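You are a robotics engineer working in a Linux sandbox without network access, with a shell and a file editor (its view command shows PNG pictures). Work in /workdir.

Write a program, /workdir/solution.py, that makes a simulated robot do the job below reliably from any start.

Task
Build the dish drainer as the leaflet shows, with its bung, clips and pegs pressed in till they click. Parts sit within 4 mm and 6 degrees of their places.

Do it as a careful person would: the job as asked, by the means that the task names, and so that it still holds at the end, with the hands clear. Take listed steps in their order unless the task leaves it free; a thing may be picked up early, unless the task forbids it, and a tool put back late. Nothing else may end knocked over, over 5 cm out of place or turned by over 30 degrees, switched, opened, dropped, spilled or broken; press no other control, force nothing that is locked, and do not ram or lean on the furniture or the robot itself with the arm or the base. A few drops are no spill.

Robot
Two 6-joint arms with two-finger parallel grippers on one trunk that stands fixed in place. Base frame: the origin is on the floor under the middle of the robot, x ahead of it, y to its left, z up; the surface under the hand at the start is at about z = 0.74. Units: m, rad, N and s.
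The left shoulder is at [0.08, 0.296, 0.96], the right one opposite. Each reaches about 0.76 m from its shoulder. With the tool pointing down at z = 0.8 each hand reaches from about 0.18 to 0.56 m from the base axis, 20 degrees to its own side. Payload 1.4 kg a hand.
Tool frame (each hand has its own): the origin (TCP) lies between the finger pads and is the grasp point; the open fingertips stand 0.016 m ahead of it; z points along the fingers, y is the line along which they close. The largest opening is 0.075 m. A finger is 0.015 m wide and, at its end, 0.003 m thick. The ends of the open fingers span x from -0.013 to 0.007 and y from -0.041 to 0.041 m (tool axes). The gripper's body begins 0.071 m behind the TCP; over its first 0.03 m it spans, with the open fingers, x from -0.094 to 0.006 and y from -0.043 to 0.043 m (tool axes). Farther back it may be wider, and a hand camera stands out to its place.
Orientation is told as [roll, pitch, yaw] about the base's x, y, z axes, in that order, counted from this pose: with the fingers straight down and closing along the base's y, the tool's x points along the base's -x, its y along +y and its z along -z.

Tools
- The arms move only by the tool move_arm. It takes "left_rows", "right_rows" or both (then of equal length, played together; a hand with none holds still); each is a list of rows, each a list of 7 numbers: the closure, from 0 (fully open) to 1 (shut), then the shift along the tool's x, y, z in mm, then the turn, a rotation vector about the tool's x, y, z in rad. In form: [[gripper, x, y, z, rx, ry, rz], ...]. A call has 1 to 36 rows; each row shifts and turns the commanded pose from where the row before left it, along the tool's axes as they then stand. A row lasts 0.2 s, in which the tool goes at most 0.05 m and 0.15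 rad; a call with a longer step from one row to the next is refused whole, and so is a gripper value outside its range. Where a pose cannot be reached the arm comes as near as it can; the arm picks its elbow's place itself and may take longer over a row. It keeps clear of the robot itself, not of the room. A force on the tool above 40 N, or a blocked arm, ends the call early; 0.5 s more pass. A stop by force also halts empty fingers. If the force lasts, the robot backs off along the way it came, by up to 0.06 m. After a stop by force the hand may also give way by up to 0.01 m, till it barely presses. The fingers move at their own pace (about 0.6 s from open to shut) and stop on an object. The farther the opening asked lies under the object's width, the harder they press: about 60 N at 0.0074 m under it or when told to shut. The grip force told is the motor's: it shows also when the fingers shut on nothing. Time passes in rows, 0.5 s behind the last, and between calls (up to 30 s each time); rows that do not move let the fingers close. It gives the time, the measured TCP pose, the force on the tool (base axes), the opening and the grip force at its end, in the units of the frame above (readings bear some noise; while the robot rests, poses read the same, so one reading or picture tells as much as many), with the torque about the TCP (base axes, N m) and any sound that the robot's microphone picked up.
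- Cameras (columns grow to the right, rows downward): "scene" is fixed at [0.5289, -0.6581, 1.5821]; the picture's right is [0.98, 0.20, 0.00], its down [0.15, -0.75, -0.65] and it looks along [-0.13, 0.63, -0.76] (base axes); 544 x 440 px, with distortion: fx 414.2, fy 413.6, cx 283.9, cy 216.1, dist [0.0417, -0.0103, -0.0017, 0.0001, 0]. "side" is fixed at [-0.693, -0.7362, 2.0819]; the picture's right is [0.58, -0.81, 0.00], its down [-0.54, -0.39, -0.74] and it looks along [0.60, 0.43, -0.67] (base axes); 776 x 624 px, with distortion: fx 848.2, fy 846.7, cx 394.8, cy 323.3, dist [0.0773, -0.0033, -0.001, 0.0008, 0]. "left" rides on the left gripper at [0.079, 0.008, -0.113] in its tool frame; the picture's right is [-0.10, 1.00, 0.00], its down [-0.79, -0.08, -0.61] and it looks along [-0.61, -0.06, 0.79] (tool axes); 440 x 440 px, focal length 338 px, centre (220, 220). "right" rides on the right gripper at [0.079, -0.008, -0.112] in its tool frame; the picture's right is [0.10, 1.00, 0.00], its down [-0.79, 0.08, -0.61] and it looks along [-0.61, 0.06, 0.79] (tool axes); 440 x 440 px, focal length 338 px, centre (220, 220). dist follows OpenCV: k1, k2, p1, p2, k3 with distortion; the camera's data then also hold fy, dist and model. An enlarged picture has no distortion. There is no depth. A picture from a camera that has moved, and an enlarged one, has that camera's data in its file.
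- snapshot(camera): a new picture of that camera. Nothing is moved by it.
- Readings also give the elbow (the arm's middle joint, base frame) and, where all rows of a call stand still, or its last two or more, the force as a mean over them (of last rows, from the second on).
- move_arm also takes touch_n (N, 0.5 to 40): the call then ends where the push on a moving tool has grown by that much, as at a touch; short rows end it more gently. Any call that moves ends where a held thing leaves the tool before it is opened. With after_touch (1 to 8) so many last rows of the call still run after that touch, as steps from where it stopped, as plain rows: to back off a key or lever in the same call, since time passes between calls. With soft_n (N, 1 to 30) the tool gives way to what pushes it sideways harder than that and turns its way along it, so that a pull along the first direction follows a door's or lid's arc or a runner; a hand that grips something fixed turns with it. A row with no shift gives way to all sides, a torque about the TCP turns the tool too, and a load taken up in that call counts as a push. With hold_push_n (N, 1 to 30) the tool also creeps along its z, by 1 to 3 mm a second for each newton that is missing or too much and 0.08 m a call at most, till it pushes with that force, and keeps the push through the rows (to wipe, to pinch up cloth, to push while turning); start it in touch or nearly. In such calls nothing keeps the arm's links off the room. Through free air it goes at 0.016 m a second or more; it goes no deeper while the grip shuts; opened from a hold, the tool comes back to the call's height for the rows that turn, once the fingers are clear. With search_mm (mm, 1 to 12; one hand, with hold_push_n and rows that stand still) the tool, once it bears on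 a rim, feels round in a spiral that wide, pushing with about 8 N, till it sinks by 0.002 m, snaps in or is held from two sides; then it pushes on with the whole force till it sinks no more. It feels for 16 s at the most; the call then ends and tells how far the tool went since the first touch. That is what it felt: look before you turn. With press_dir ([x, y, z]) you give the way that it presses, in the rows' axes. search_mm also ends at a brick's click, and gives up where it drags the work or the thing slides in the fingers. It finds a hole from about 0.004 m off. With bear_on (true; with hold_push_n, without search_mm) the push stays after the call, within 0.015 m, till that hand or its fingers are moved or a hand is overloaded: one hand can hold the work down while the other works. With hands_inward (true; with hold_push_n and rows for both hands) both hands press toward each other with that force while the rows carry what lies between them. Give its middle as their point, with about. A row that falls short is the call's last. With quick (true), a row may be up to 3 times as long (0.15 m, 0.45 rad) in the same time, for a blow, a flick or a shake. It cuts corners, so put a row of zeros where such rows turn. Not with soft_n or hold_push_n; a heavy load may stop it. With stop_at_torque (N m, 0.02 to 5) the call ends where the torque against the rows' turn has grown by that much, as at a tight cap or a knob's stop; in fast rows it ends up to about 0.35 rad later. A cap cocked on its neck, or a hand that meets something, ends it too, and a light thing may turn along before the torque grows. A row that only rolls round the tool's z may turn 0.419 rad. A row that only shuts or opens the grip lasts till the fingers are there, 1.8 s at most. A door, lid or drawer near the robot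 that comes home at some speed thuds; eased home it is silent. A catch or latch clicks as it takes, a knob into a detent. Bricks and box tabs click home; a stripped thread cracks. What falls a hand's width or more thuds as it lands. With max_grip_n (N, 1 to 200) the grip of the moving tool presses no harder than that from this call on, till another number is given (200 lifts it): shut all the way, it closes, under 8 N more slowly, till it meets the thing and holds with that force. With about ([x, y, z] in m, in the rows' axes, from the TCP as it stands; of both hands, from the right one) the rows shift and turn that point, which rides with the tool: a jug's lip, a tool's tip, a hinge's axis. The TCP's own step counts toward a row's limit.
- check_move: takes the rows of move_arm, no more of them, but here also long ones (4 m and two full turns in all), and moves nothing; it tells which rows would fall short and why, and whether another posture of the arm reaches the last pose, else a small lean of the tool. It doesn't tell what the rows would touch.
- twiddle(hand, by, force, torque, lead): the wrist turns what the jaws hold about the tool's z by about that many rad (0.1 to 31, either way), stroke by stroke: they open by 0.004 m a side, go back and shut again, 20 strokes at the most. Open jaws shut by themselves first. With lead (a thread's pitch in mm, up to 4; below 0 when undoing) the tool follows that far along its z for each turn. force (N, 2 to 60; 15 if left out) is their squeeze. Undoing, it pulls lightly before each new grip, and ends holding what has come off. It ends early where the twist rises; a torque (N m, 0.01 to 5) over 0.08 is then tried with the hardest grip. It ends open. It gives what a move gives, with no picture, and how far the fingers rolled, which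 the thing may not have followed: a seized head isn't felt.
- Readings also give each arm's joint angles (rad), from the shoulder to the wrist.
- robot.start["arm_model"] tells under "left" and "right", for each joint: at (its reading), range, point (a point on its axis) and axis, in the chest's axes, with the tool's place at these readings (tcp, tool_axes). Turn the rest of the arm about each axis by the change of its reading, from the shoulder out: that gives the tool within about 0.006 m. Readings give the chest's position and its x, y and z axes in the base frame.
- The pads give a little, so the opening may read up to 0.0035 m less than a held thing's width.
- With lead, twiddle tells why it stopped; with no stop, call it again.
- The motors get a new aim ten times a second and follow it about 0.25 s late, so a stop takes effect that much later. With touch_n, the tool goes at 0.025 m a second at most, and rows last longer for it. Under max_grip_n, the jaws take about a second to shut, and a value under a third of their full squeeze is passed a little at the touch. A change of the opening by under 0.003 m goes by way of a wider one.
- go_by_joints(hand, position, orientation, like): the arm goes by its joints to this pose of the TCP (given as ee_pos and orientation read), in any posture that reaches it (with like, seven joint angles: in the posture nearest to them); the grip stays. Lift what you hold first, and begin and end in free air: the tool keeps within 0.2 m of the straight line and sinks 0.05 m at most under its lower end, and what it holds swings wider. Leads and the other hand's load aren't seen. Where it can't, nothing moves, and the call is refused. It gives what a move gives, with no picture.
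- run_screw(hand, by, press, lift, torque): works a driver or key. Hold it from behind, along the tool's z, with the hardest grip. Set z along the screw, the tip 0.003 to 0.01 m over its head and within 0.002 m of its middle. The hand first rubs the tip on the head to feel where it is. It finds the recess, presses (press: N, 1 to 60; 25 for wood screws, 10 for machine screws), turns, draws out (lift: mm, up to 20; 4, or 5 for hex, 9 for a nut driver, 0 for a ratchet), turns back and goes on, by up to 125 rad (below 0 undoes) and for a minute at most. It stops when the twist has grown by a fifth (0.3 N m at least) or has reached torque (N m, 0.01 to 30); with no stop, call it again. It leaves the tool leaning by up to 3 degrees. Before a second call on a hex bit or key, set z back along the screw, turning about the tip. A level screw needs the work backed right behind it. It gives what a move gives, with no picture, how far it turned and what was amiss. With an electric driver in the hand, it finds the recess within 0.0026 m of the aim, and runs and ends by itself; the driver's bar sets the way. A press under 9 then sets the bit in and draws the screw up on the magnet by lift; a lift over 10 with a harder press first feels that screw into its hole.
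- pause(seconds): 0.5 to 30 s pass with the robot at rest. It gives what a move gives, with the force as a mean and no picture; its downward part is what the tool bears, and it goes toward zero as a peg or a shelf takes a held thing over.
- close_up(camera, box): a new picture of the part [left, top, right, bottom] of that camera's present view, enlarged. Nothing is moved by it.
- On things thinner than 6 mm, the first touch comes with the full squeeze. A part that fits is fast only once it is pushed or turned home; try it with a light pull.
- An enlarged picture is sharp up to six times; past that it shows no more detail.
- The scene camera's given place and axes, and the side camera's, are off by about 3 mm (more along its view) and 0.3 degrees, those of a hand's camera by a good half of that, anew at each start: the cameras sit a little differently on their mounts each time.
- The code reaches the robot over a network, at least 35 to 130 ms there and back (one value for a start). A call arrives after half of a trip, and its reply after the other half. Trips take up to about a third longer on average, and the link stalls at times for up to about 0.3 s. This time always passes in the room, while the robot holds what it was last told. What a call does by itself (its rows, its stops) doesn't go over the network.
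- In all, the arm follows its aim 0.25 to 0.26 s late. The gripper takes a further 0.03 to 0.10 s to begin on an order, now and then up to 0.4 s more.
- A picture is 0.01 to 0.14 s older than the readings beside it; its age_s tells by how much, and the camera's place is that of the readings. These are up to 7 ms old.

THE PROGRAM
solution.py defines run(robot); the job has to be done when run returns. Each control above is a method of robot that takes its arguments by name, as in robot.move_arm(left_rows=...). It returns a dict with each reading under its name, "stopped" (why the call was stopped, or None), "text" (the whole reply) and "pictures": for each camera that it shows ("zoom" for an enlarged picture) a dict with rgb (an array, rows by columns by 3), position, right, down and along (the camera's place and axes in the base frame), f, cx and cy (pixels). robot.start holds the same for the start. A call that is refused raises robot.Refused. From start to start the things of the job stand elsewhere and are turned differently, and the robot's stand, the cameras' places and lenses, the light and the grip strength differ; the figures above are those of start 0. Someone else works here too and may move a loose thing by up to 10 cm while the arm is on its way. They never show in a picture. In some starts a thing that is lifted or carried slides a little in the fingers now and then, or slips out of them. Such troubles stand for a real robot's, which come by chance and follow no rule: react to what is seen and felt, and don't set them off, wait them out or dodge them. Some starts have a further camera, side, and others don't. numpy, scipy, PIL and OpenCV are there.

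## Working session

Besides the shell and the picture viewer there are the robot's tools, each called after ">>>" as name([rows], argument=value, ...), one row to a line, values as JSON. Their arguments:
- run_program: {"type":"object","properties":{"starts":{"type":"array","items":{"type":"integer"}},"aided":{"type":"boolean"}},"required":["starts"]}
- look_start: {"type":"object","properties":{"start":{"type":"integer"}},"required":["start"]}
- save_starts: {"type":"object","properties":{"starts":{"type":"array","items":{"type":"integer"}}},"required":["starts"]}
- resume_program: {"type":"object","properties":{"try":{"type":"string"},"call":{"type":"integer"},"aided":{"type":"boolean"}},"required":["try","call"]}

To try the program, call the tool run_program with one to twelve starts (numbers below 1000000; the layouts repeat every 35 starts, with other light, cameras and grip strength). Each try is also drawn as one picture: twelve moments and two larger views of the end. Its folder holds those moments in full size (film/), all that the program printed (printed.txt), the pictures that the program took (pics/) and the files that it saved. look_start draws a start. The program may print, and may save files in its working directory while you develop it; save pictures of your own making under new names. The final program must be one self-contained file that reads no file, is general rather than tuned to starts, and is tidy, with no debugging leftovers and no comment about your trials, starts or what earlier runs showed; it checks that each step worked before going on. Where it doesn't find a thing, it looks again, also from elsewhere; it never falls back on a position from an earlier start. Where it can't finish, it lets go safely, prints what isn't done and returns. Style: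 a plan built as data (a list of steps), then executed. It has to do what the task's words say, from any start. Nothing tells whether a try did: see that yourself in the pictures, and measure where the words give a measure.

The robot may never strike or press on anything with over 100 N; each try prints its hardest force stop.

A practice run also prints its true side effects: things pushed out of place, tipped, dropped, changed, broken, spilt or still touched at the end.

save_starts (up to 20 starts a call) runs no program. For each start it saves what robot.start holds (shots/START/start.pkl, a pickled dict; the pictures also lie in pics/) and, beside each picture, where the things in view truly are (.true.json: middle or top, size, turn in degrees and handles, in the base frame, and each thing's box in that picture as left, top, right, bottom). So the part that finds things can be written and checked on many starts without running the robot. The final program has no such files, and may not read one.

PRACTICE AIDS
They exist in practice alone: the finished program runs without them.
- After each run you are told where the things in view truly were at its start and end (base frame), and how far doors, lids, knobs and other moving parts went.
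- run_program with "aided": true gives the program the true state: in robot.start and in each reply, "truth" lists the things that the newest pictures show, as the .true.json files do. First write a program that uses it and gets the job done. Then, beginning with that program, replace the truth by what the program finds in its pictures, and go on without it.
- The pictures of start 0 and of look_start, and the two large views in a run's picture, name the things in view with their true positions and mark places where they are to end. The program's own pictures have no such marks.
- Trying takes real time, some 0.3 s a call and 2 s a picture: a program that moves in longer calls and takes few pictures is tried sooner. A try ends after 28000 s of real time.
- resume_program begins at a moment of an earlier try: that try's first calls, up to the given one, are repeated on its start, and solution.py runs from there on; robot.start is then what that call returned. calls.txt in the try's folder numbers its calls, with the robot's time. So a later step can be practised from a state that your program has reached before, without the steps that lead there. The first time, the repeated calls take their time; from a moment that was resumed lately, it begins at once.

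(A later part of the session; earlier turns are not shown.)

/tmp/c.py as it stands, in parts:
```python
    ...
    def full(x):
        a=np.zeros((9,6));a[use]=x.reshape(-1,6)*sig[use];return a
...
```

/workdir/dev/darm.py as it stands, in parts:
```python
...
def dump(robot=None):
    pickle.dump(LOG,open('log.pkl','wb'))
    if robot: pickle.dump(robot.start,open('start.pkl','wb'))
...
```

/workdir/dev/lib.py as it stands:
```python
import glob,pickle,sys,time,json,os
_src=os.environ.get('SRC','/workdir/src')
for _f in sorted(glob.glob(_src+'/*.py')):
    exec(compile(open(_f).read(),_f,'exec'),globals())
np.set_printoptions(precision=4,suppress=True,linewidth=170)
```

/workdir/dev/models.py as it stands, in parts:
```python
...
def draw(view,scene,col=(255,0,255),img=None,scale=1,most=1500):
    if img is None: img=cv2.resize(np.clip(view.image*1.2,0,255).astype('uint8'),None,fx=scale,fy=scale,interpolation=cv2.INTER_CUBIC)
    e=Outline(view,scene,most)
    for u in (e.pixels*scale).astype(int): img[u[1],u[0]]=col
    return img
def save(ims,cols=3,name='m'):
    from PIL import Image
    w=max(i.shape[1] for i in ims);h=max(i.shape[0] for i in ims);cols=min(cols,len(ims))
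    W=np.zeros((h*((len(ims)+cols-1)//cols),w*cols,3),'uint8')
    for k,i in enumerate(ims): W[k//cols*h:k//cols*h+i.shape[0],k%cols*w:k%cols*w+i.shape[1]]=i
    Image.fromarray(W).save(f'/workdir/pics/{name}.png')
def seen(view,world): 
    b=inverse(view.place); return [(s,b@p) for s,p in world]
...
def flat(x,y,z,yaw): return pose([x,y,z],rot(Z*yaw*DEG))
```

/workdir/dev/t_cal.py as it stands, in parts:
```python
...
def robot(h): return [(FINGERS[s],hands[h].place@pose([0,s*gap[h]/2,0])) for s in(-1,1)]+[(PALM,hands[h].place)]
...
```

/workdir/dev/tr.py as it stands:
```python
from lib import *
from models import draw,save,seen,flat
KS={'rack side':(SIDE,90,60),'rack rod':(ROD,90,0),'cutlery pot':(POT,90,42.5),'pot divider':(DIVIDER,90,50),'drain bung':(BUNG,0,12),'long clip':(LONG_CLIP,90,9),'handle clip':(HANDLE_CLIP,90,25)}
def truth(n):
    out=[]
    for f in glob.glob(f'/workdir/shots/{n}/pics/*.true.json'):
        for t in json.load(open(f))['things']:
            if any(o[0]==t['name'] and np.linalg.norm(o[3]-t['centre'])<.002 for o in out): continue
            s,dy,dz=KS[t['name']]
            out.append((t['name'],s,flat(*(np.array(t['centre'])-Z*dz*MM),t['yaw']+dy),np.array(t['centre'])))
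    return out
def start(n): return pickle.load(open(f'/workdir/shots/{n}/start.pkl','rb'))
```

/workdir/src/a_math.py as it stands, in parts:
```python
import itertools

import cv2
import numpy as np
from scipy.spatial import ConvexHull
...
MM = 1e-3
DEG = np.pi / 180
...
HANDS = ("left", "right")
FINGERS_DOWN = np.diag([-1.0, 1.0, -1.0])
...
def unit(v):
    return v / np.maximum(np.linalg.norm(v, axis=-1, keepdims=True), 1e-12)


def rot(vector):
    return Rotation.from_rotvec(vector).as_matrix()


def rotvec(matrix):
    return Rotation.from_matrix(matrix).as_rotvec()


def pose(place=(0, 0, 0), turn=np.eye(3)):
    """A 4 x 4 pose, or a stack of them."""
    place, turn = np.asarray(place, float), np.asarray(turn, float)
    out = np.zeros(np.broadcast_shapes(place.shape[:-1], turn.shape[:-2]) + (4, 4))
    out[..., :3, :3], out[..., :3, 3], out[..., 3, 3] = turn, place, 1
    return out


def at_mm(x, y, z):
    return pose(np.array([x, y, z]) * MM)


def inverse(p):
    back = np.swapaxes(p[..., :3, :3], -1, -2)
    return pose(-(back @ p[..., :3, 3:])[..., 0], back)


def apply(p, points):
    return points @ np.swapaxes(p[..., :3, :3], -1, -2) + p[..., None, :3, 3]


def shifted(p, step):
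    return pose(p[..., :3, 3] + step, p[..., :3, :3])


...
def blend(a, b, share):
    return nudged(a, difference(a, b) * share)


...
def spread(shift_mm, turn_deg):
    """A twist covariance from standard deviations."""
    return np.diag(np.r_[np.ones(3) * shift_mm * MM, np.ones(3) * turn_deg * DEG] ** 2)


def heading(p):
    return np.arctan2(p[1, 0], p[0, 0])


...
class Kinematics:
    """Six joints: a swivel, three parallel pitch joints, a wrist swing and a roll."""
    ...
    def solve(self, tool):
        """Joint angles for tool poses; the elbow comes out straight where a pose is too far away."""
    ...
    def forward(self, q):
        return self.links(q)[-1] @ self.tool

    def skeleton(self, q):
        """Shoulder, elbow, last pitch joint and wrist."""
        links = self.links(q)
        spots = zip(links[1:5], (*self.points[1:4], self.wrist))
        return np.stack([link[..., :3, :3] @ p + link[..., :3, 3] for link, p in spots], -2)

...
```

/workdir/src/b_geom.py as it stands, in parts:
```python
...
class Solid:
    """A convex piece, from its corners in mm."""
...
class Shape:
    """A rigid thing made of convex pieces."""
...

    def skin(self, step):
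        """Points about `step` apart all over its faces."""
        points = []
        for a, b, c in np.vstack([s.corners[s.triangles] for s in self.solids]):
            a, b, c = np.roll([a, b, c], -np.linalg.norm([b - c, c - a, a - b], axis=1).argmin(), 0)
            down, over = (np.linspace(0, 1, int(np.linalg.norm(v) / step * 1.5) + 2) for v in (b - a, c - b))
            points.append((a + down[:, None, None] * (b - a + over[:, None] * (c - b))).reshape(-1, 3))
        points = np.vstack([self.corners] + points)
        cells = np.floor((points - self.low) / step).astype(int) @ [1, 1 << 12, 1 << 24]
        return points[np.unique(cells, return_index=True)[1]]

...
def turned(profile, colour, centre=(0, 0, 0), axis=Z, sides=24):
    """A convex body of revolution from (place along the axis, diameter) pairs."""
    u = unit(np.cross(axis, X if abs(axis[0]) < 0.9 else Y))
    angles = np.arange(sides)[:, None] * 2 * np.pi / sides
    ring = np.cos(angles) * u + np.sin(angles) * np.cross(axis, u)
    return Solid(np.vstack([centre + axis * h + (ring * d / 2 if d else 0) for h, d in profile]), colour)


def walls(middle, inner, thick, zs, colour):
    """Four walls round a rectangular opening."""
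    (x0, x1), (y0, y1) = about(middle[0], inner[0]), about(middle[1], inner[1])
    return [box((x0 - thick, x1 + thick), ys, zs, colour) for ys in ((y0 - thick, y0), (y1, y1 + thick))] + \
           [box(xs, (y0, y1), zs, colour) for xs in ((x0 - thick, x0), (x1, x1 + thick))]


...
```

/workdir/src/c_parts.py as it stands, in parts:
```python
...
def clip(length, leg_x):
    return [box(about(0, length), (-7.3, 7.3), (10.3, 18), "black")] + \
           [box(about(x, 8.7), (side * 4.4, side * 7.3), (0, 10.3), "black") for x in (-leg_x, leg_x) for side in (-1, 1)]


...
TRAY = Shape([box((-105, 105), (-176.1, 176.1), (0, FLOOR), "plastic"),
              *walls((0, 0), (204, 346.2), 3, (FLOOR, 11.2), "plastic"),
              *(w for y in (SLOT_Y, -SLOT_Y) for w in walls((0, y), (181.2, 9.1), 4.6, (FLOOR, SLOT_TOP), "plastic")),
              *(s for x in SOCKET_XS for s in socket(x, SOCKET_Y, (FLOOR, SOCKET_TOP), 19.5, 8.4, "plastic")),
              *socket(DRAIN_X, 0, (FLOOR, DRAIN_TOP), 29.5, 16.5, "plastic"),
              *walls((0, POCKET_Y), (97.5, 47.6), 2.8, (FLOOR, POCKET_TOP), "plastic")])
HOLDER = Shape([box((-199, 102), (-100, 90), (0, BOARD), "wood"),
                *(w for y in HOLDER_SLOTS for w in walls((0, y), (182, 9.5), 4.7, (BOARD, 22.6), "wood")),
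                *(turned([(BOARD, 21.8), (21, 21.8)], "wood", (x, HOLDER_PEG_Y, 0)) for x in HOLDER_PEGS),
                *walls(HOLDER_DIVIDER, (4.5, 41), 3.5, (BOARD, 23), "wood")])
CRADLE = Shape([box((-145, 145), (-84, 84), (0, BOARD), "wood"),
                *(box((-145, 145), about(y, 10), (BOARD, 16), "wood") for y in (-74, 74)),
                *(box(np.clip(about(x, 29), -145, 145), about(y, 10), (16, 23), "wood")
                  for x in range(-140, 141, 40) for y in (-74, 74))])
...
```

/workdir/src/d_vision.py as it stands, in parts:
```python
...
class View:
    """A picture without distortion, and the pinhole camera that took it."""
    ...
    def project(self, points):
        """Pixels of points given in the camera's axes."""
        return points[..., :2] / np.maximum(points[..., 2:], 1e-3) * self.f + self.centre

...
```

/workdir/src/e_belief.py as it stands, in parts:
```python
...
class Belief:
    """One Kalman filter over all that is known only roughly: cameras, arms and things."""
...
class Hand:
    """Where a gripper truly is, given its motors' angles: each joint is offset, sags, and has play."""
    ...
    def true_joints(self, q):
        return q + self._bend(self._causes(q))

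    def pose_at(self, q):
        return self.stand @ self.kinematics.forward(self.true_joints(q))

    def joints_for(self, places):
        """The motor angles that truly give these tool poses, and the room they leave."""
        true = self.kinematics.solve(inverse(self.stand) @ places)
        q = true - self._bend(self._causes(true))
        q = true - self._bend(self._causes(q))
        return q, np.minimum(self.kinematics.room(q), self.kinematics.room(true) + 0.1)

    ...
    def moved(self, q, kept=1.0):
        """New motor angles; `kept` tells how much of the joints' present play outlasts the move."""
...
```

```bash
cd /workdir && cat >> src/c_parts.py <<'EOF'


# ---------------------------------------------------------------- the surroundings

TABLE_Z = 0.74
TABLE = Shape([box((-1500, 1500), (-1500, 1500), (-40, 0), "table")])
LEAFLET = Shape([Solid([(x + t, y, z) for x, z in ((0, 0), (153, 260)) for y in (-207, 207) for t in (0, 3)], "plastic")])
TRUNK = Shape([box((-70, 168), (-445, 445), (795, 858), "robot"), turned([(858, 70), (1600, 70)], "robot", (-45, 0, 0), sides=8)])
EOF
cat > src/d_wfind.py <<'EOF'

# ---------------------------------------------------------------- looking for things by colour and silhouette

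def colour_maps(view):
    """For each material, how well each pixel suits it (0 to 1), judged against the table's colour."""
    logs = np.log(cv2.GaussianBlur(view.image, (0, 0), 0.9) + 8)

    def features(colour):
        red, green, blue = np.moveaxis(colour, -1, 0)
        return green - (red + blue) / 2, red - blue, (red + green + blue) / 3

    def above(value, limit, width):
        return (0.5 + 0.5 * np.tanh((value - limit) / width)).astype(np.float32)

    tint, warmth, light = features(logs)
    greenish = (tint > 0.07) & (abs(warmth - 0.1) < 0.22) & (light > 3.8)
    table = np.median(logs[greenish], 0) if greenish.mean() > 0.02 else np.median(light) + np.array([0.01, 0.07, -0.08])
    tint, warmth, light = features(logs - table)
    blue = above(-warmth, 0.4, 0.12)
    green = above(tint - 0.16 * np.maximum(warmth - 0.05, 0), -0.06, 0.025) * (1 - blue)
    black = above(-light, 0.55, 0.15) * above(-warmth, -0.25, 0.08) * (1 - blue) * (1 - green * above(light, -0.8, 0.15))
    wood = above(warmth, 0.2, 0.07) * (1 - green)
    grey = (1 - green) * (1 - blue) * above(-warmth, -0.3, 0.08)
    return {"table": green * (1 - black), "blue": blue, "black": black, "wood": wood, "steel": np.maximum(grey, black),
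            "brown": wood * above(-light, 0.3, 0.25), "plastic": grey * above(light, -0.7, 0.2)}


def silhouette(scene, to_pixels, size):
    """The pixels that a scene of (shape, pose) covers; `to_pixels` projects points."""
    mask = np.zeros(size[::-1], np.uint8)
    for shape, place in scene:
        for solid in shape.solids:
            spots = to_pixels(apply(place, solid.corners))
            hull = cv2.convexHull(np.rint(np.clip(spots - 0.5, -2e4, 2e4) * 8).astype(np.int32))
            cv2.fillConvexPoly(mask, hull, 1, shift=3)
    return mask


class Search:
    """A picture laid flat on a level plane, in which a shape's silhouette is sought."""

    def __init__(self, view, suits, middle, half, height, step):
        """`suits` runs from -1 (not its colour) through 0 (hidden) to 1."""
        self.eye, self.height, self.step = view.place[:3, 3], height, step
        self.corner, self.size = np.array(middle[:2]) - half, np.rint(2 * np.ones(2) * half / step).astype(int)
        cells = np.stack(np.meshgrid(*map(np.arange, self.size)), -1) + 0.5
        points = np.dstack([self.corner + cells * step, np.full(self.size[::-1], height)])
        spots = (view.project(apply(inverse(view.place), points)) - 0.5).astype(np.float32)
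        self.flat = cv2.remap(suits, spots[..., 0], spots[..., 1], cv2.INTER_LINEAR, borderValue=0)

    def _to_cells(self, points):
        share = (self.eye[2] - self.height) / np.maximum(self.eye[2] - points[:, 2:], 0.02)
        return (self.eye[:2] + (points[:, :2] - self.eye[:2]) * share - self.corner) / self.step

    def best(self, shape, places, reach, rim):
        """Slide each pose by up to `reach` each way; gives the best (score, pose) of each, a perfect score being 1."""
        slide, ring = int(reach / self.step) + 1, max(2, round(rim / self.step))
        found = []
        for place in places:
            spots = self._to_cells(apply(place, shape.corners))
            low = np.floor(spots.min(0)).astype(int) - ring - 1
            size = np.ceil(spots.max(0)).astype(int) + ring + 1 - low
            if size.max() > 400:
                continue
            patch = cv2.getRectSubPix(self.flat, tuple((size + 2 * slide).tolist()), tuple(low + (size - 1) / 2))
            inside = silhouette([(shape, place)], lambda points: self._to_cells(points) - low, size)
            around = cv2.dilate(inside, np.ones((2 * ring + 1,) * 2)) - inside
            pattern = (0.6 * inside / inside.sum() - 0.4 * around / around.sum()).astype(np.float32)
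            _, score, _, at = cv2.minMaxLoc(cv2.matchTemplate(patch, pattern, cv2.TM_CCORR))
            found.append((score, shifted(place, np.r_[(np.array(at) - slide) * self.step, 0])))
        return found

    def spots(self, pitch, least_area):
        """Middles of the squares that hold enough of the colour."""
        cells = max(1, round(pitch / self.step))
        area = cv2.boxFilter((self.flat > 0.2).astype(np.float32), -1, (cells * 3 // 2,) * 2, normalize=False)
        rows, columns = np.nonzero(area[cells // 2::cells, cells // 2::cells] * self.step ** 2 > least_area)
        return self.corner + (np.c_[columns, rows] * cells + cells // 2) * self.step
EOF
cd dev && cat > t_find.py <<'EOF'
from tr import *
def sought(v,maps,shape,mat,yaws,z,step,pitch,least,rim,top=4,lo=(.15,-.65),hi=(.85,.65)):
    lo,hi=np.array(lo),np.array(hi)
    s=Search(v,maps[mat]*2-1,(lo+hi)/2,(hi-lo)/2,z+shape.middle[2],step)
    sp=s.spots(pitch,least)
    f=s.best(shape,[flat(x,y,z,a) for x,y in sp for a in yaws],pitch*.6,rim)
    f.sort(key=lambda a:-a[0]); out=[]
    for sc,p in f:
        if all(np.linalg.norm(p[:3,3]-q[:3,3])>.03 or abs(rotvec(p[:3,:3].T@q[:3,:3])[2])>.4 for _,q in out): out.append((sc,p))
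        if len(out)==top: break
    return out,len(sp)
if __name__=='__main__':
  ims=[];res={}
  for n in map(int,sys.argv[1:]):
    v=View.of(start(n)['pictures']['scene']); maps=colour_maps(v); img=None; res[n]={}
    for name,shape,mat,yaws in (('tray',TRAY,'plastic',range(-30,31,5)),('holder',HOLDER,'wood',range(-30,31,5)),('cradle',CRADLE,'wood',range(-40,41,5)),('leaflet',LEAFLET,'plastic',range(-40,41,5))):
        t=time.time(); c,ns=sought(v,maps,shape,mat,yaws,.74,.005,.15,.008,.015,hi=(.95,.65))
        fs=[Fit(v,seen(v,[(shape,p),(TABLE,pose([0,0,.74]))]),spread(np.array([6,6,3]),np.array([.3,.3,3]))) for sc,p in c]
        k=int(np.argmax([f.score+sc for f,(sc,p) in zip(fs,c)])); P=v.place@fs[k].place; res[n][name]=P
        print(n,name,ns,' '.join('%.2f/%.2f'%(sc,f.score) for f,(sc,p) in zip(fs,c)),P[:3,3].round(3),round(heading(P)/DEG),'%.1fs'%(time.time()-t))
        img=draw(v,[(shape,fs[k].place)],img=img)
    s=Search(v,maps['table'],(.55,0),np.array([.5,.9]),.74,.005)
    ys=np.flatnonzero((s.flat>.6).sum(1)>25)*.005-.9; xs=np.flatnonzero((s.flat>.6).sum(0)>40)*.005+.05
    print('   table',xs[[0,-1]],ys[[0,-1]])
    ims.append(img[40:400,60:500])
  save(ims,4); pickle.dump(res,open('fix.pkl','wb'))
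EOF
python t_find.py 0 1 2 3 4 5 6 7 8 9 10 11
```

```text
0 tray 22 0.86/0.74 0.66/0.40 0.64/0.33 0.56/0.16 [0.465 0.033 0.74 ] -1 0.6s
0 holder 20 0.82/0.59 0.66/0.37 0.56/0.42 0.54/0.38 [ 0.531 -0.324  0.737] -4 0.4s
0 cradle 20 0.70/0.50 0.69/0.39 0.56/0.43 0.53/0.18 [0.403 0.404 0.739] 9 0.5s
0 leaflet 28 0.56/0.37 0.55/0.26 0.54/0.80 0.52/0.81 [0.655 0.062 0.739] -9 0.6s
   table [0.2   0.895] [-0.52   0.625]
1 tray 29 0.60/0.41 0.53/0.51 0.43/0.16 0.42/0.30 [0.413 0.083 0.741] 0 0.7s
1 holder 19 0.64/0.32 0.56/0.30 0.52/0.23 0.49/0.18 [ 0.449 -0.267  0.74 ] 4 0.4s
1 cradle 19 0.67/0.46 0.63/0.28 0.53/0.26 0.52/0.22 [0.367 0.451 0.739] 2 0.5s
1 leaflet 28 0.64/0.79 0.59/0.18 0.58/0.79 0.50/0.38 [0.586 0.105 0.743] 3 0.6s
   table [0.145 0.84 ] [-0.52   0.675]
2 tray 24 0.71/0.79 0.55/0.28 0.54/0.14 0.43/0.32 [0.464 0.087 0.741] 0 0.6s
2 holder 21 0.83/0.61 0.60/0.23 0.57/0.24 0.54/0.39 [ 0.479 -0.267  0.737] -1 0.5s
2 cradle 21 0.70/0.39 0.59/0.57 0.57/0.21 0.51/0.16 [0.402 0.416 0.739] 0 0.6s
2 leaflet 24 0.60/0.64 0.60/0.81 0.58/0.80 0.56/0.29 [0.645 0.186 0.741] -9 0.5s
   table [0.2   0.895] [-0.515  0.685]
3 tray 27 0.85/0.72 0.60/0.40 0.58/0.30 0.56/0.37 [0.56  0.031 0.741] 0 0.7s
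3 holder 21 0.78/0.52 0.61/0.35 0.54/0.27 0.49/0.22 [ 0.537 -0.285  0.739] 0 0.4s
3 cradle 21 0.73/0.35 0.52/0.26 0.50/0.39 0.49/0.25 [ 0.483 -0.271  0.737] 2 0.6s
3 leaflet 31 0.54/0.82 0.47/0.82 0.46/0.16 0.45/0.82 [0.717 0.023 0.746] -1 0.7s
   table [0.29 0.99] [-0.565  0.635]
4 tray 24 0.53/0.35 0.41/0.26 0.39/0.17 0.38/0.13 [0.409 0.137 0.739] 0 0.6s
4 holder 16 0.60/0.33 0.56/0.51 0.55/0.39 0.52/0.38 [ 0.386 -0.182  0.739] 0 0.4s
4 cradle 16 0.68/0.39 0.53/0.26 0.47/0.26 0.46/0.21 [0.318 0.495 0.737] 5 0.5s
4 leaflet 24 0.55/0.74 0.51/0.42 0.50/0.73 0.48/0.47 [0.545 0.146 0.742] 6 0.6s
   table [0.185 0.835] [-0.465  0.735]
5 tray 18 0.62/0.73 0.60/0.42 0.56/0.34 0.53/0.23 [0.507 0.042 0.742] 0 0.6s
5 holder 23 0.80/0.54 0.64/0.36 0.58/0.27 0.52/0.24 [ 0.472 -0.257  0.741] 1 0.5s
5 cradle 23 0.73/0.39 0.68/0.49 0.54/0.19 0.51/0.16 [0.446 0.381 0.74 ] 8 0.6s
5 leaflet 18 0.62/0.73 0.56/0.46 0.55/0.24 0.51/0.19 [0.691 0.042 0.743] -11 0.5s
   table [0.24 0.93] [-0.52   0.645]
6 tray 28 0.71/0.74 0.59/0.25 0.55/0.40 0.53/0.37 [0.409 0.04  0.74 ] 0 0.7s
6 holder 25 0.77/0.58 0.60/0.39 0.59/0.21 0.53/0.37 [ 0.387 -0.276  0.738] 0 0.5s
6 cradle 25 0.67/0.43 0.56/0.21 0.54/0.04 0.54/0.02 [ 0.343 -0.291  0.739] 0 0.6s
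6 leaflet 26 0.58/0.75 0.55/0.59 0.50/0.26 0.48/0.32 [0.575 0.047 0.74 ] -1 0.5s
   table [0.145 0.84 ] [-0.565  0.635]
7 tray 24 0.76/0.71 0.53/0.16 0.52/0.17 0.51/0.24 [0.508 0.139 0.742] 0 0.6s
7 holder 20 0.72/0.31 0.72/0.57 0.59/0.20 0.51/0.18 [ 0.497 -0.195  0.74 ] -3 0.4s
7 cradle 20 0.77/0.46 0.65/0.33 0.54/0.17 0.52/0.18 [0.486 0.498 0.737] -6 0.5s
7 leaflet 16 0.64/0.73 0.60/0.72 0.51/0.42 0.47/0.34 [0.669 0.1   0.748] 2 0.4s
   table [0.235 0.945] [-0.47   0.745]
8 tray 26 0.88/0.76 0.69/0.74 0.64/0.26 0.56/0.20 [ 0.549 -0.01   0.738] 0 0.6s
8 holder 22 0.79/0.63 0.56/0.31 0.54/0.26 0.47/0.30 [ 0.507 -0.332  0.737] -1 0.4s
8 cradle 22 0.73/0.43 0.54/0.24 0.51/0.53 0.50/0.22 [ 0.462 -0.347  0.739] -1 0.5s
8 leaflet 21 0.66/0.81 0.60/0.80 0.59/0.82 0.54/0.21 [0.716 0.002 0.742] -4 0.4s
   table [0.28  0.985] [-0.62  0.59]
9 tray 27 0.82/0.73 0.62/0.39 0.53/0.29 0.49/0.27 [0.454 0.097 0.74 ] 0 0.6s
9 holder 19 0.79/0.63 0.64/0.26 0.52/0.32 0.51/0.23 [ 0.441 -0.205  0.739] -2 0.4s
9 cradle 19 0.69/0.42 0.59/0.24 0.55/0.46 0.51/0.34 [ 0.397 -0.219  0.74 ] -2 0.5s
9 leaflet 26 0.60/0.47 0.58/0.78 0.57/0.25 0.48/0.20 [0.606 0.145 0.744] -7 0.5s
   table [0.185 0.885] [-0.51  0.7 ]
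10 tray 28 0.88/0.75 0.72/0.47 0.64/0.40 0.62/0.35 [ 0.508 -0.012  0.739] 0 0.7s
10 holder 22 0.66/0.29 0.51/0.46 0.46/0.04 0.44/0.22 [ 0.527 -0.394  0.735] -15 0.4s
10 cradle 22 0.72/0.48 0.56/0.40 0.48/0.34 0.45/0.03 [0.494 0.307 0.741] -1 0.5s
10 leaflet 29 0.72/0.76 0.71/0.76 0.58/0.47 0.51/0.21 [ 0.699 -0.072  0.745] 3 0.5s
   table [0.24 0.94] [-0.615  0.585]
11 tray 22 0.87/0.71 0.66/0.24 0.60/0.19 0.54/0.18 [0.513 0.138 0.739] 0 0.5s
11 holder 19 0.84/0.56 0.59/0.27 0.56/0.23 0.52/0.16 [ 0.47  -0.18   0.737] 0 0.3s
11 cradle 19 0.71/0.39 0.58/0.18 0.57/0.47 0.48/0.17 [ 0.426 -0.196  0.739] -1 0.5s
11 leaflet 18 0.74/0.76 0.66/0.70 0.62/0.40 0.56/0.35 [0.683 0.069 0.744] -2 0.3s
   table [0.245 0.945] [-0.465  0.735]
```

```bash
cd /workdir && python - <<'EOF'
from PIL import Image
i=Image.open('pics/m.png'); i.crop((0,0,1320,720)).save('pics/m.png')
EOF
```

```text
(no output)
```

View /workdir/pics/m.png

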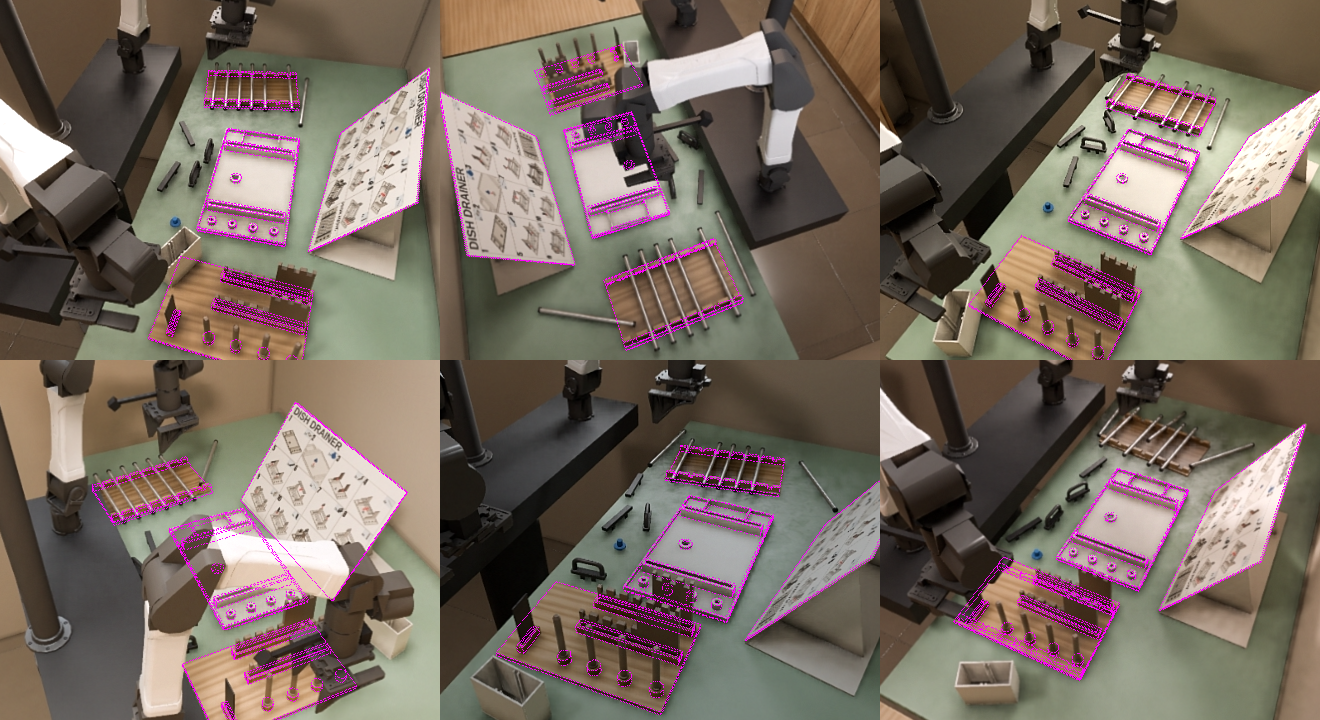

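```bash
cd /workdir && python - <<'EOF'
s=open('src/a_math.py').read()
s=s.replace('import itertools\n','import itertools\nfrom dataclasses import dataclass, field\nfrom functools import cached_property\n')
s=s.replace('''def heading(p):''','''def level(x, y, z=0.0, yaw=0.0):
    return pose((x, y, z), rot(Z * yaw))


def distance(a, b):
    return np.linalg.norm(a[..., :3, 3] - b[..., :3, 3], axis=-1)


def angle(a, b):
    return np.arccos(np.clip(((a[..., :3, :3] * b[..., :3, :3]).sum((-1, -2)) - 1) / 2, -1, 1))


def heading(p):''')
open('src/a_math.py','w').write(s)
s=open('src/b_geom.py').read()
old=s[s.index('    def skin(self, step):'):s.index('        points = []')]
s=s.replace(old,'''    @cached_property
    def skin(self):
        """Points all over its faces."""
        step = max(3 * MM, np.linalg.norm(self.high - self.low) / 60)
''')
s=s.replace("        points = []\n        for a, b, c","        points = []\n        for a, b, c")
s=s.replace('''def walls(middle''','''def bar(a, b, radius, colour):
    """A blunt rod round the stretch from a to b."""
    length = np.linalg.norm(b - a)
    profile = [(-radius, radius), (-radius / 2, 2 * radius), (length + radius / 2, 2 * radius), (length + radius, radius)]
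    return turned(profile, colour, a, unit(b - a), sides=8)


def walls(middle''')
open('src/b_geom.py','w').write(s)
EOF
cat > src/c_qkinds.py <<'EOF'

# ---------------------------------------------------------------- kinds of things and ways to hold them

PAD = at_mm(0, 0, 9)


@dataclass
class Grip:
    place: np.ndarray  # the tool's pose in the part's axes
    width: float
    cost: float


def grips(spots, closing, width, tilts, both_ways=False):
    """Grips from above with the pads at (x, y, z, cost) spots, leaning about the line along which they close."""
    return [Grip(at_mm(x, y, z) @ pose(turn=np.c_[np.cross(way, -Z), way, -Z] @ rot(Y * tilt * DEG)) @ inverse(PAD),
                 width * MM, cost + (tilt / 50) ** 2)
            for x, y, z, cost in spots for tilt in tilts for way in (closing, -closing)[:1 + both_ways]]


def turns(axis, step):
    return pose(turn=rot(np.arange(0, 360, step)[:, None] * DEG * axis))


@dataclass(eq=False)
class Kind:
    name: str
    shape: Shape
    colour: str
    count: int = 1
    twins: np.ndarray = field(default_factory=lambda: turns(Z, 360))  # the turns that leave it looking the same
    grips: list = field(default_factory=list)
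    axis: np.ndarray = None  # if it is round
    sunk: float = 0.0  # how deep it sits in its seat


TILTS = (-25, -12, 0, 10, 20, 30, 40, 50, 60)
KINDS = {kind.name: kind for kind in (
    Kind("tray", TRAY, "plastic"),
    Kind("leaflet", LEAFLET, "plastic"),
    Kind("holder", HOLDER, "wood"),
    Kind("cradle", CRADLE, "wood", 1, turns(Z, 180)),
    Kind("side", SIDE, "brown", 2, sunk=22 * MM, grips=grips(
        [(30, 0, 94, 0), (42, 0, 100, 0.2), (30, 0, 75, 0.2), (0, 0, 33, 0.6), (-35, 0, 33, 3), (72, 0, 97, 2.5)],
        Y, 8, TILTS, True)),
    Kind("peg", PEG, "brown", 4, turns(Z, 15), grips([(0, 0, 80, 0), (0, 0, 60, 0.1)], Y, 12, TILTS), Z, 13 * MM),
    Kind("divider", DIVIDER, "brown", 1, turns(Z, 180), sunk=80 * MM, grips=grips(
        [(0, 0, 93, 0), (0, 0, 60, 0.5), (0, 0, 42, 0.6)], X, 3, (-45, -35) + TILTS)),
    Kind("pot", POT, "plastic", 1, turns(Z, 180), sunk=14 * MM, grips=[
        *grips([(0, 0, 70, 0), (25, 0, 70, 0.5), (-25, 0, 70, 0.5)], Y, 46, TILTS),
        *grips([(x, 21.5, 73, 1) for x in (-26, 26)], Y, 2.9, TILTS[:-3], True),
        *grips([(46.5, 0, 73, 1.2)], X, 2.9, TILTS[:-3], True)]),
    Kind("bung", BUNG, "blue", 1, turns(Z, 15), grips([(0, 0, 18, 0), (0, 0, 20.5, 0.2)], Y, 12, TILTS), Z, 6 * MM),
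    Kind("handle clip", HANDLE_CLIP, "black", 2, turns(Z, 180), sunk=10 * MM, grips=grips(
        [(0, 0, 18, 0), (0, 0, 20, 0.3), (12, 0, 19, 0.5), (-12, 0, 19, 0.5)], Y, 14.6, TILTS)),
    Kind("long clip", LONG_CLIP, "black", 2, turns(Z, 180), sunk=10 * MM, grips=grips(
        [(0, 0, 18, 0), (0, 0, 20, 0.3), (20, 0, 19, 0.6), (-20, 0, 19, 0.6)], Y, 14.6, TILTS)),
    Kind("rod", ROD, "steel", 7, (turns(Z, 180)[:, None] @ turns(Y, 10)).reshape(-1, 4, 4), grips(
        [(0, y, 1.5, (y / 40) ** 2) for y in (0, -20, 20, -40, 40)], X, 10, (-30, -15, 0, 15, 30, 45)), Y, 13 * MM),
)}
EOF
cat > src/f_arm.py <<'EOF'

# ---------------------------------------------------------------- cameras and arms

class Trouble(Exception):
    """A step has not gone as planned."""


class Camera(Frame):
    FINEST = 3.5 / MM  # pixels to the metre; the shapes are not known any finer

    def __init__(self, robot, name, belief, hand=None, tool=np.eye(4)):
        self.robot, self.name, self.lens = robot, name, View.of(robot.start["pictures"][name])
        doubt = spread(np.array([2, 2, 3]), 0.2) if hand else spread(np.array([3, 3, 5]), 0.3)
        super().__init__(belief, hand, inverse(tool) @ self.lens.place, doubt)

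    def shoot(self, points):
        """A picture enlarged to hold these points, or None if they are out of sight."""
        lens, own = self.lens, apply(inverse(self.place), points)
        own = own[own[:, 2] > 0.02]
        if not len(own):
            return None
        spots = lens.project(own)
        low, high = np.maximum(spots.min(0) - 6, 0), np.minimum(spots.max(0) + 6, lens.size)
        if (high - low).min() < 8:
            return None
        share = min(1, max(*((high - low) / lens.size), 1 / 6, lens.f / np.median(own[:, 2]) / self.FINEST))
        if share > 0.9:
            picture = self.robot.snapshot(camera=self.name)["pictures"][self.name]
        else:
            corner = np.clip((low + high - share * lens.size) / 2, 0, (1 - share) * lens.size)
            part = np.r_[corner, corner + share * lens.size].astype(int).tolist()
            picture = self.robot.close_up(camera=self.name, box=part)["pictures"]["zoom"]
        view = View.of(picture)
        view.place = self.place
        return view


class Arm:
    """Moves one arm. Postures are motor angles; the aim runs ahead of them by the joints' friction."""

    OPEN = 0.075
    TRAIL = np.array([0.25, 0.45, 0.3, 0.3, 0.17, 0.27]) * DEG
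    RUN_UP = 1.0 * DEG

    def __init__(self, robot, name, belief):
        self.robot, self.name, self.side = robot, name, 1 if name == "left" else -1
        self.kinematics = kinematics = Kinematics(robot.start["arm_model"][name], pose(robot.start["chest position"]))
        self.reply, self.closure, self.held = robot.start, 0.0, None
        self.aim = self.reading
        self.goal = kinematics.solve(self.aim)
        self.way, self.trail, self.bias = np.zeros(6), self.TRAIL.copy(), np.zeros(6)
        self.hand = Hand(belief, kinematics, self.goal)
        self.camera = Camera(robot, name, belief, self.hand, self.aim)
        shoulder, elbow, knuckle, wrist = kinematics.skeleton(kinematics.zero) / MM
        outward = unit(wrist - knuckle)
        self.limbs = [(1, Shape([bar(shoulder, elbow, 45, "robot")])), (2, Shape([bar(elbow, knuckle, 52, "robot")])),
                      (3, Shape([bar(knuckle, wrist, 45, "robot"),
                                 bar(wrist, wrist + 75 * kinematics.axes[4] * np.sign(kinematics.axes[4] @ outward), 38, "robot")]))]

    @property
    def reading(self):
        turn = Rotation.from_euler("xyz", self.reply[self.name + "_orientation"]).as_matrix()
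        return pose(self.reply[self.name + "_ee_pos"], turn @ FINGERS_DOWN)

    @property
    def gap(self):
        return self.reply[self.name + "_finger_gap"]

    @property
    def force(self):
        return np.array(self.reply.get(self.name + "_mean force", self.reply[self.name + "_force"]))

    @property
    def clicked(self):
        return "click" in self.reply["text"]

    @staticmethod
    def gripper(tool, gap):
        return [(FINGERS[side], tool @ pose(Y * side * gap / 2)) for side in (-1, 1)] + [(PALM, tool), (HAND_CAMERA, tool)]

    def body(self, q, gap):
        """Shapes and true poses at one posture or several: fingers, palm, camera, upper arm, forearm, wrist."""
        links = [self.hand.stand @ link for link in self.kinematics.links(self.hand.true_joints(q))]
        return self.gripper(links[-1] @ self.kinematics.tool, gap) + [(shape, links[i]) for i, shape in self.limbs]

    def play(self, aims, kept, **options):
        """Send the arm through these aims. Gives False if it was stopped on the way."""
        for first in range(0, len(aims), 36):
            part = [self.aim, *aims[first:first + 36]]
            rows = [[self.closure, *(d[:3] / MM), *d[3:]] for d in map(difference, part, part[1:])]
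            self.reply = self.robot.move_arm(**{self.name + "_rows": np.round(rows, 7).tolist()}, **options)
            self.hand.moved(self.kinematics.solve(self.reading), kept)
            self.aim = part[-1]
            if self.reply["stopped"] or "short" in self.reply["text"]:
                fine = np.array([blend(a, b, s) for a, b in zip(part, part[1:]) for s in np.linspace(0, 1, 20)])
                self.aim = fine[(distance(fine, self.reading) + 0.02 * angle(fine, self.reading)).argmin()]
                self.goal = self.hand.q
                return False
        return True

    def follow(self, postures, pace=0.035, kept=0.4, free=True, **options):
        """Go through these postures, `pace` metres a row at most, gently at both ends."""
        corners = [self.goal, *postures]
        fine = np.vstack([np.linspace(a, b, int(abs(b - a).max() / (0.1 * DEG)) + 2) for a, b in zip(corners, corners[1:])])
        ways = [self.way]
        for step in np.diff(fine, axis=0):
            ways.append(np.clip(ways[-1] + step / (0.15 * DEG), -1, 1))
        aims = self.kinematics.forward(fine + np.array(ways) * self.trail + self.bias)
        aims[0] = self.aim
        effort = np.r_[0, np.cumsum(np.maximum(distance(aims[1:], aims[:-1]), angle(aims[1:], aims[:-1]) * 0.3))]
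        ends = np.cumsum([int(abs(b - a).max() / (0.1 * DEG)) + 2 for a, b in zip(corners, corners[1:])]) - 1
        bends = [effort[i] for i, a, b, c in zip(ends, corners, corners[1:], corners[2:]) if unit(b - a) @ unit(c - b) < 0.8]
        marks = []
        for begin, end in zip([0, *bends], [*bends, effort[-1]]):
            mark = begin
            while mark < end or not marks:
                mark = min(end, mark + min(pace, 6 * MM + mark - begin, 1.5 * MM + (end - mark) / 2))
                marks.append(mark)
        self.way, self.goal = ways[-1], fine[-1]
        arrived = self.play(aims[np.r_[np.searchsorted(effort, marks[:-1]), -1].astype(int)], kept, **options)
        if arrived and free:
            short = np.clip(self.goal - self.hand.q, -DEG, DEG)
            self.trail = np.clip(self.trail + 0.12 * short * self.way, 0, DEG)
            self.bias += 0.2 * short
        return arrived

    def straight(self, start, end):
        """The postures along a straight way between two true poses, as far as the arm reaches."""
        count = int(max(distance(start, end) / (6 * MM), angle(start, end) / (2 * DEG))) + 2
        postures, room = self.hand.joints_for(np.array([blend(start, end, s) for s in np.linspace(0, 1, count)]))
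        return postures[np.minimum.accumulate(room) > 0.015]

    def shift(self, step, **options):
        """Go straight on by a step in the base's axes, as far as the arm reaches."""
        start = self.hand.pose_at(self.goal)
        postures = self.straight(start, shifted(start, step))
        return len(postures) < 2 or self.follow(postures[1:] + self.goal - postures[0], **options)

    def settle(self, place, along, trim=0.0):
        """Come to a true pose with every joint already moving as it will for going on `along` a direction."""
        postures = self.straight(place, shifted(place, -along * 7 * MM)) + trim
        if not len(postures):
            raise Trouble("out of reach")
        way = np.where(postures[0] - postures[-1] < -0.02 * DEG, -1, 1)
        run_up = postures[0] - way * np.maximum(abs(postures[0] - postures[-1]), self.RUN_UP * np.array([0.6, 1, 1, 1, 0.6, 1]))
        return self.follow([run_up, postures[0]], kept=0.8)

    def set_gap(self, gap, **options):
        self.closure = float(np.clip(1 - gap / self.OPEN, 0, 1))
        self.play([self.aim] * 3, 0.98, **options)
EOF
cat > src/h_space.py <<'EOF'

# ---------------------------------------------------------------- keeping clear

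class Space:
    """What one arm has to keep clear of."""

    SPARE = np.array([0, 0, 4, 4, 0, 5, 5]) * MM  # beyond the fingers' clearance, for each piece of Arm.body
    TRANSIT = 22 * MM

    def __init__(self, cell, arm, ignoring=()):
        self.arm, self.floor = arm, cell.table.place[2, 3]
        other = cell.other(arm)
        scene = [(t.shape, t.place) for t in cell.things if t not in ignoring and t is not arm.held] + cell.room
        scene += other.body(other.hand.q, other.gap) if other not in ignoring else []
        self.points = np.vstack([apply(place, shape.skin) for shape, place in scene])

    def gaps(self, shape, places, within):
        """How near a shape comes to anything, at each of its poses."""
        corners = apply(places, shape.corners)
        lows, highs = corners.min(1), corners.max(1)
        out = np.minimum(within, lows[:, 2] - self.floor)
        near = self.points[((self.points > lows.min(0) - within) & (self.points < highs.max(0) + within)).all(1)]
        for i, place in enumerate(places if len(near) else ()):
            mine = near[((near > lows[i] - within) & (near < highs[i] + within)).all(1)]
            if len(mine):
                out[i] = min(out[i], shape.distance((mine - place[:3, 3]) @ place[:3, :3], within).min())
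        return out

    def clearance(self, postures, gap, within, load=None, least=-1.0):
        """The same for the whole arm and a load (shape, pose in the tool's axes); gives up once under `least`."""
        body = self.arm.body(postures, gap)
        pieces = [(shape, places, spare) for (shape, places), spare in zip(body, self.SPARE)]
        del pieces[4]
        if load:
            pieces.insert(0, (load[0], body[2][1] @ load[1], 0))
        out = np.full(len(postures), within)
        for shape, places, spare in pieces:
            out = np.minimum(out, self.gaps(shape, places, within + spare) - spare)
            if (out < least).any():
                break
        return out

    def route(self, goal, gap, load=None):
        """Postures that lead the arm from where it is to a goal, rising as far as needed."""
        kinematics, start = self.arm.kinematics, self.arm.goal
        ends = self.clearance(np.array([start, goal]), gap, self.TRANSIT, load)

        def raised(q, share):
            return q + share * np.array([0, 0.1 - q[1], 1.7 - q[2], 1.25 - q[3], -q[4], 0])

        def worst(way):
            legs = []
            for a, b in zip(way, way[1:]):
                tools = kinematics.forward(np.array([a, b]))
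                count = (distance(*tools) + 0.12 * angle(*tools) + 0.1 * abs(b - a).max()) / (15 * MM)
                legs.append(np.linspace(a, b, int(count) + 2)[1:])
            postures = np.vstack(legs)
            tools = kinematics.forward(postures)
            need = np.full(len(tools), self.TRANSIT - MM)
            for end, clear in zip(kinematics.forward(np.array([start, goal])), ends):
                need = np.minimum(need, clear - 2 * MM + 0.15 * distance(tools, end))
            return (self.clearance(postures, gap, self.TRANSIT, load, need - 12 * MM) - need).min()

        shares = sorted(itertools.product((0, 0.2, 0.45, 0.7, 1), repeat=2), key=lambda s: sum(s) + max(s))
        tried = []
        for a, b in shares:
            way = [start, raised(start, a), raised(goal, b), goal]
            tried.append((worst(way), way[1:]))
            if tried[-1][0] >= 0:
                break
        margin, way = max(tried, key=lambda t: t[0])
        if margin < -10 * MM:
            raise Trouble("no free way for the %s arm" % self.arm.name)
        return way
EOF
cd dev && python - <<'EOF'
from tr import *
class Fake:
    def __init__(s,S): s.start=S
ims=[]
for n,c in ((0,'side'),(4,'scene'),(1,'scene')):
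    S=start(n); B=Belief(); R=Fake(S); v=View.of(S['pictures'][c]); img=None
    for h in HANDS:
        a=Arm(R,h,B); 
        for sh,p in a.body(a.hand.q,a.gap)+[(TRUNK,np.eye(4))]: img=draw(v,seen(v,[(sh,p)]),img=img,most=500)
    ims.append(img[:440,100:644] if c=='side' else img)
print(a.kinematics.limits, a.kinematics.skeleton(a.kinematics.zero), a.kinematics.axes)
for k in KINDS.values(): print(k.name,len(k.shape.skin),len(k.grips))
print(len(TRUNK.skin),[len(s.skin) for s,p in a.body(a.hand.q,a.gap)])
save(ims,3)
EOF
```

```text
[[-2.5831  3.0194]
 [-1.5359  2.0595]
 [ 0.0349  3.0543]
 [-1.5359  1.5359]
 [ 0.0349  3.1067]
 [-2.0595  2.0595]] [[ 0.0789 -0.3068  0.9601]
 [ 0.1059 -0.3164  1.2225]
 [ 0.3421 -0.4003  1.1938]
 [ 0.3422 -0.4004  1.1198]] [[ 0.      0.      1.    ]
 [ 0.3348  0.9423  0.    ]
 [ 0.3348  0.9423  0.    ]
 [ 0.3348  0.9423  0.    ]
 [-0.9423  0.3348 -0.0026]
 [-0.0011 -0.0109 -0.9999]]
tray 2533 0
leaflet 2678 0
holder 3967 0
cradle 4018 0
side 2343 108
peg 534 18
divider 952 33
pot 5082 63
bung 279 18
handle clip 868 36
long clip 574 36
rod 508 30
1760 [2956, 3054, 5481, 1873, 2787, 2827, 5582]
```

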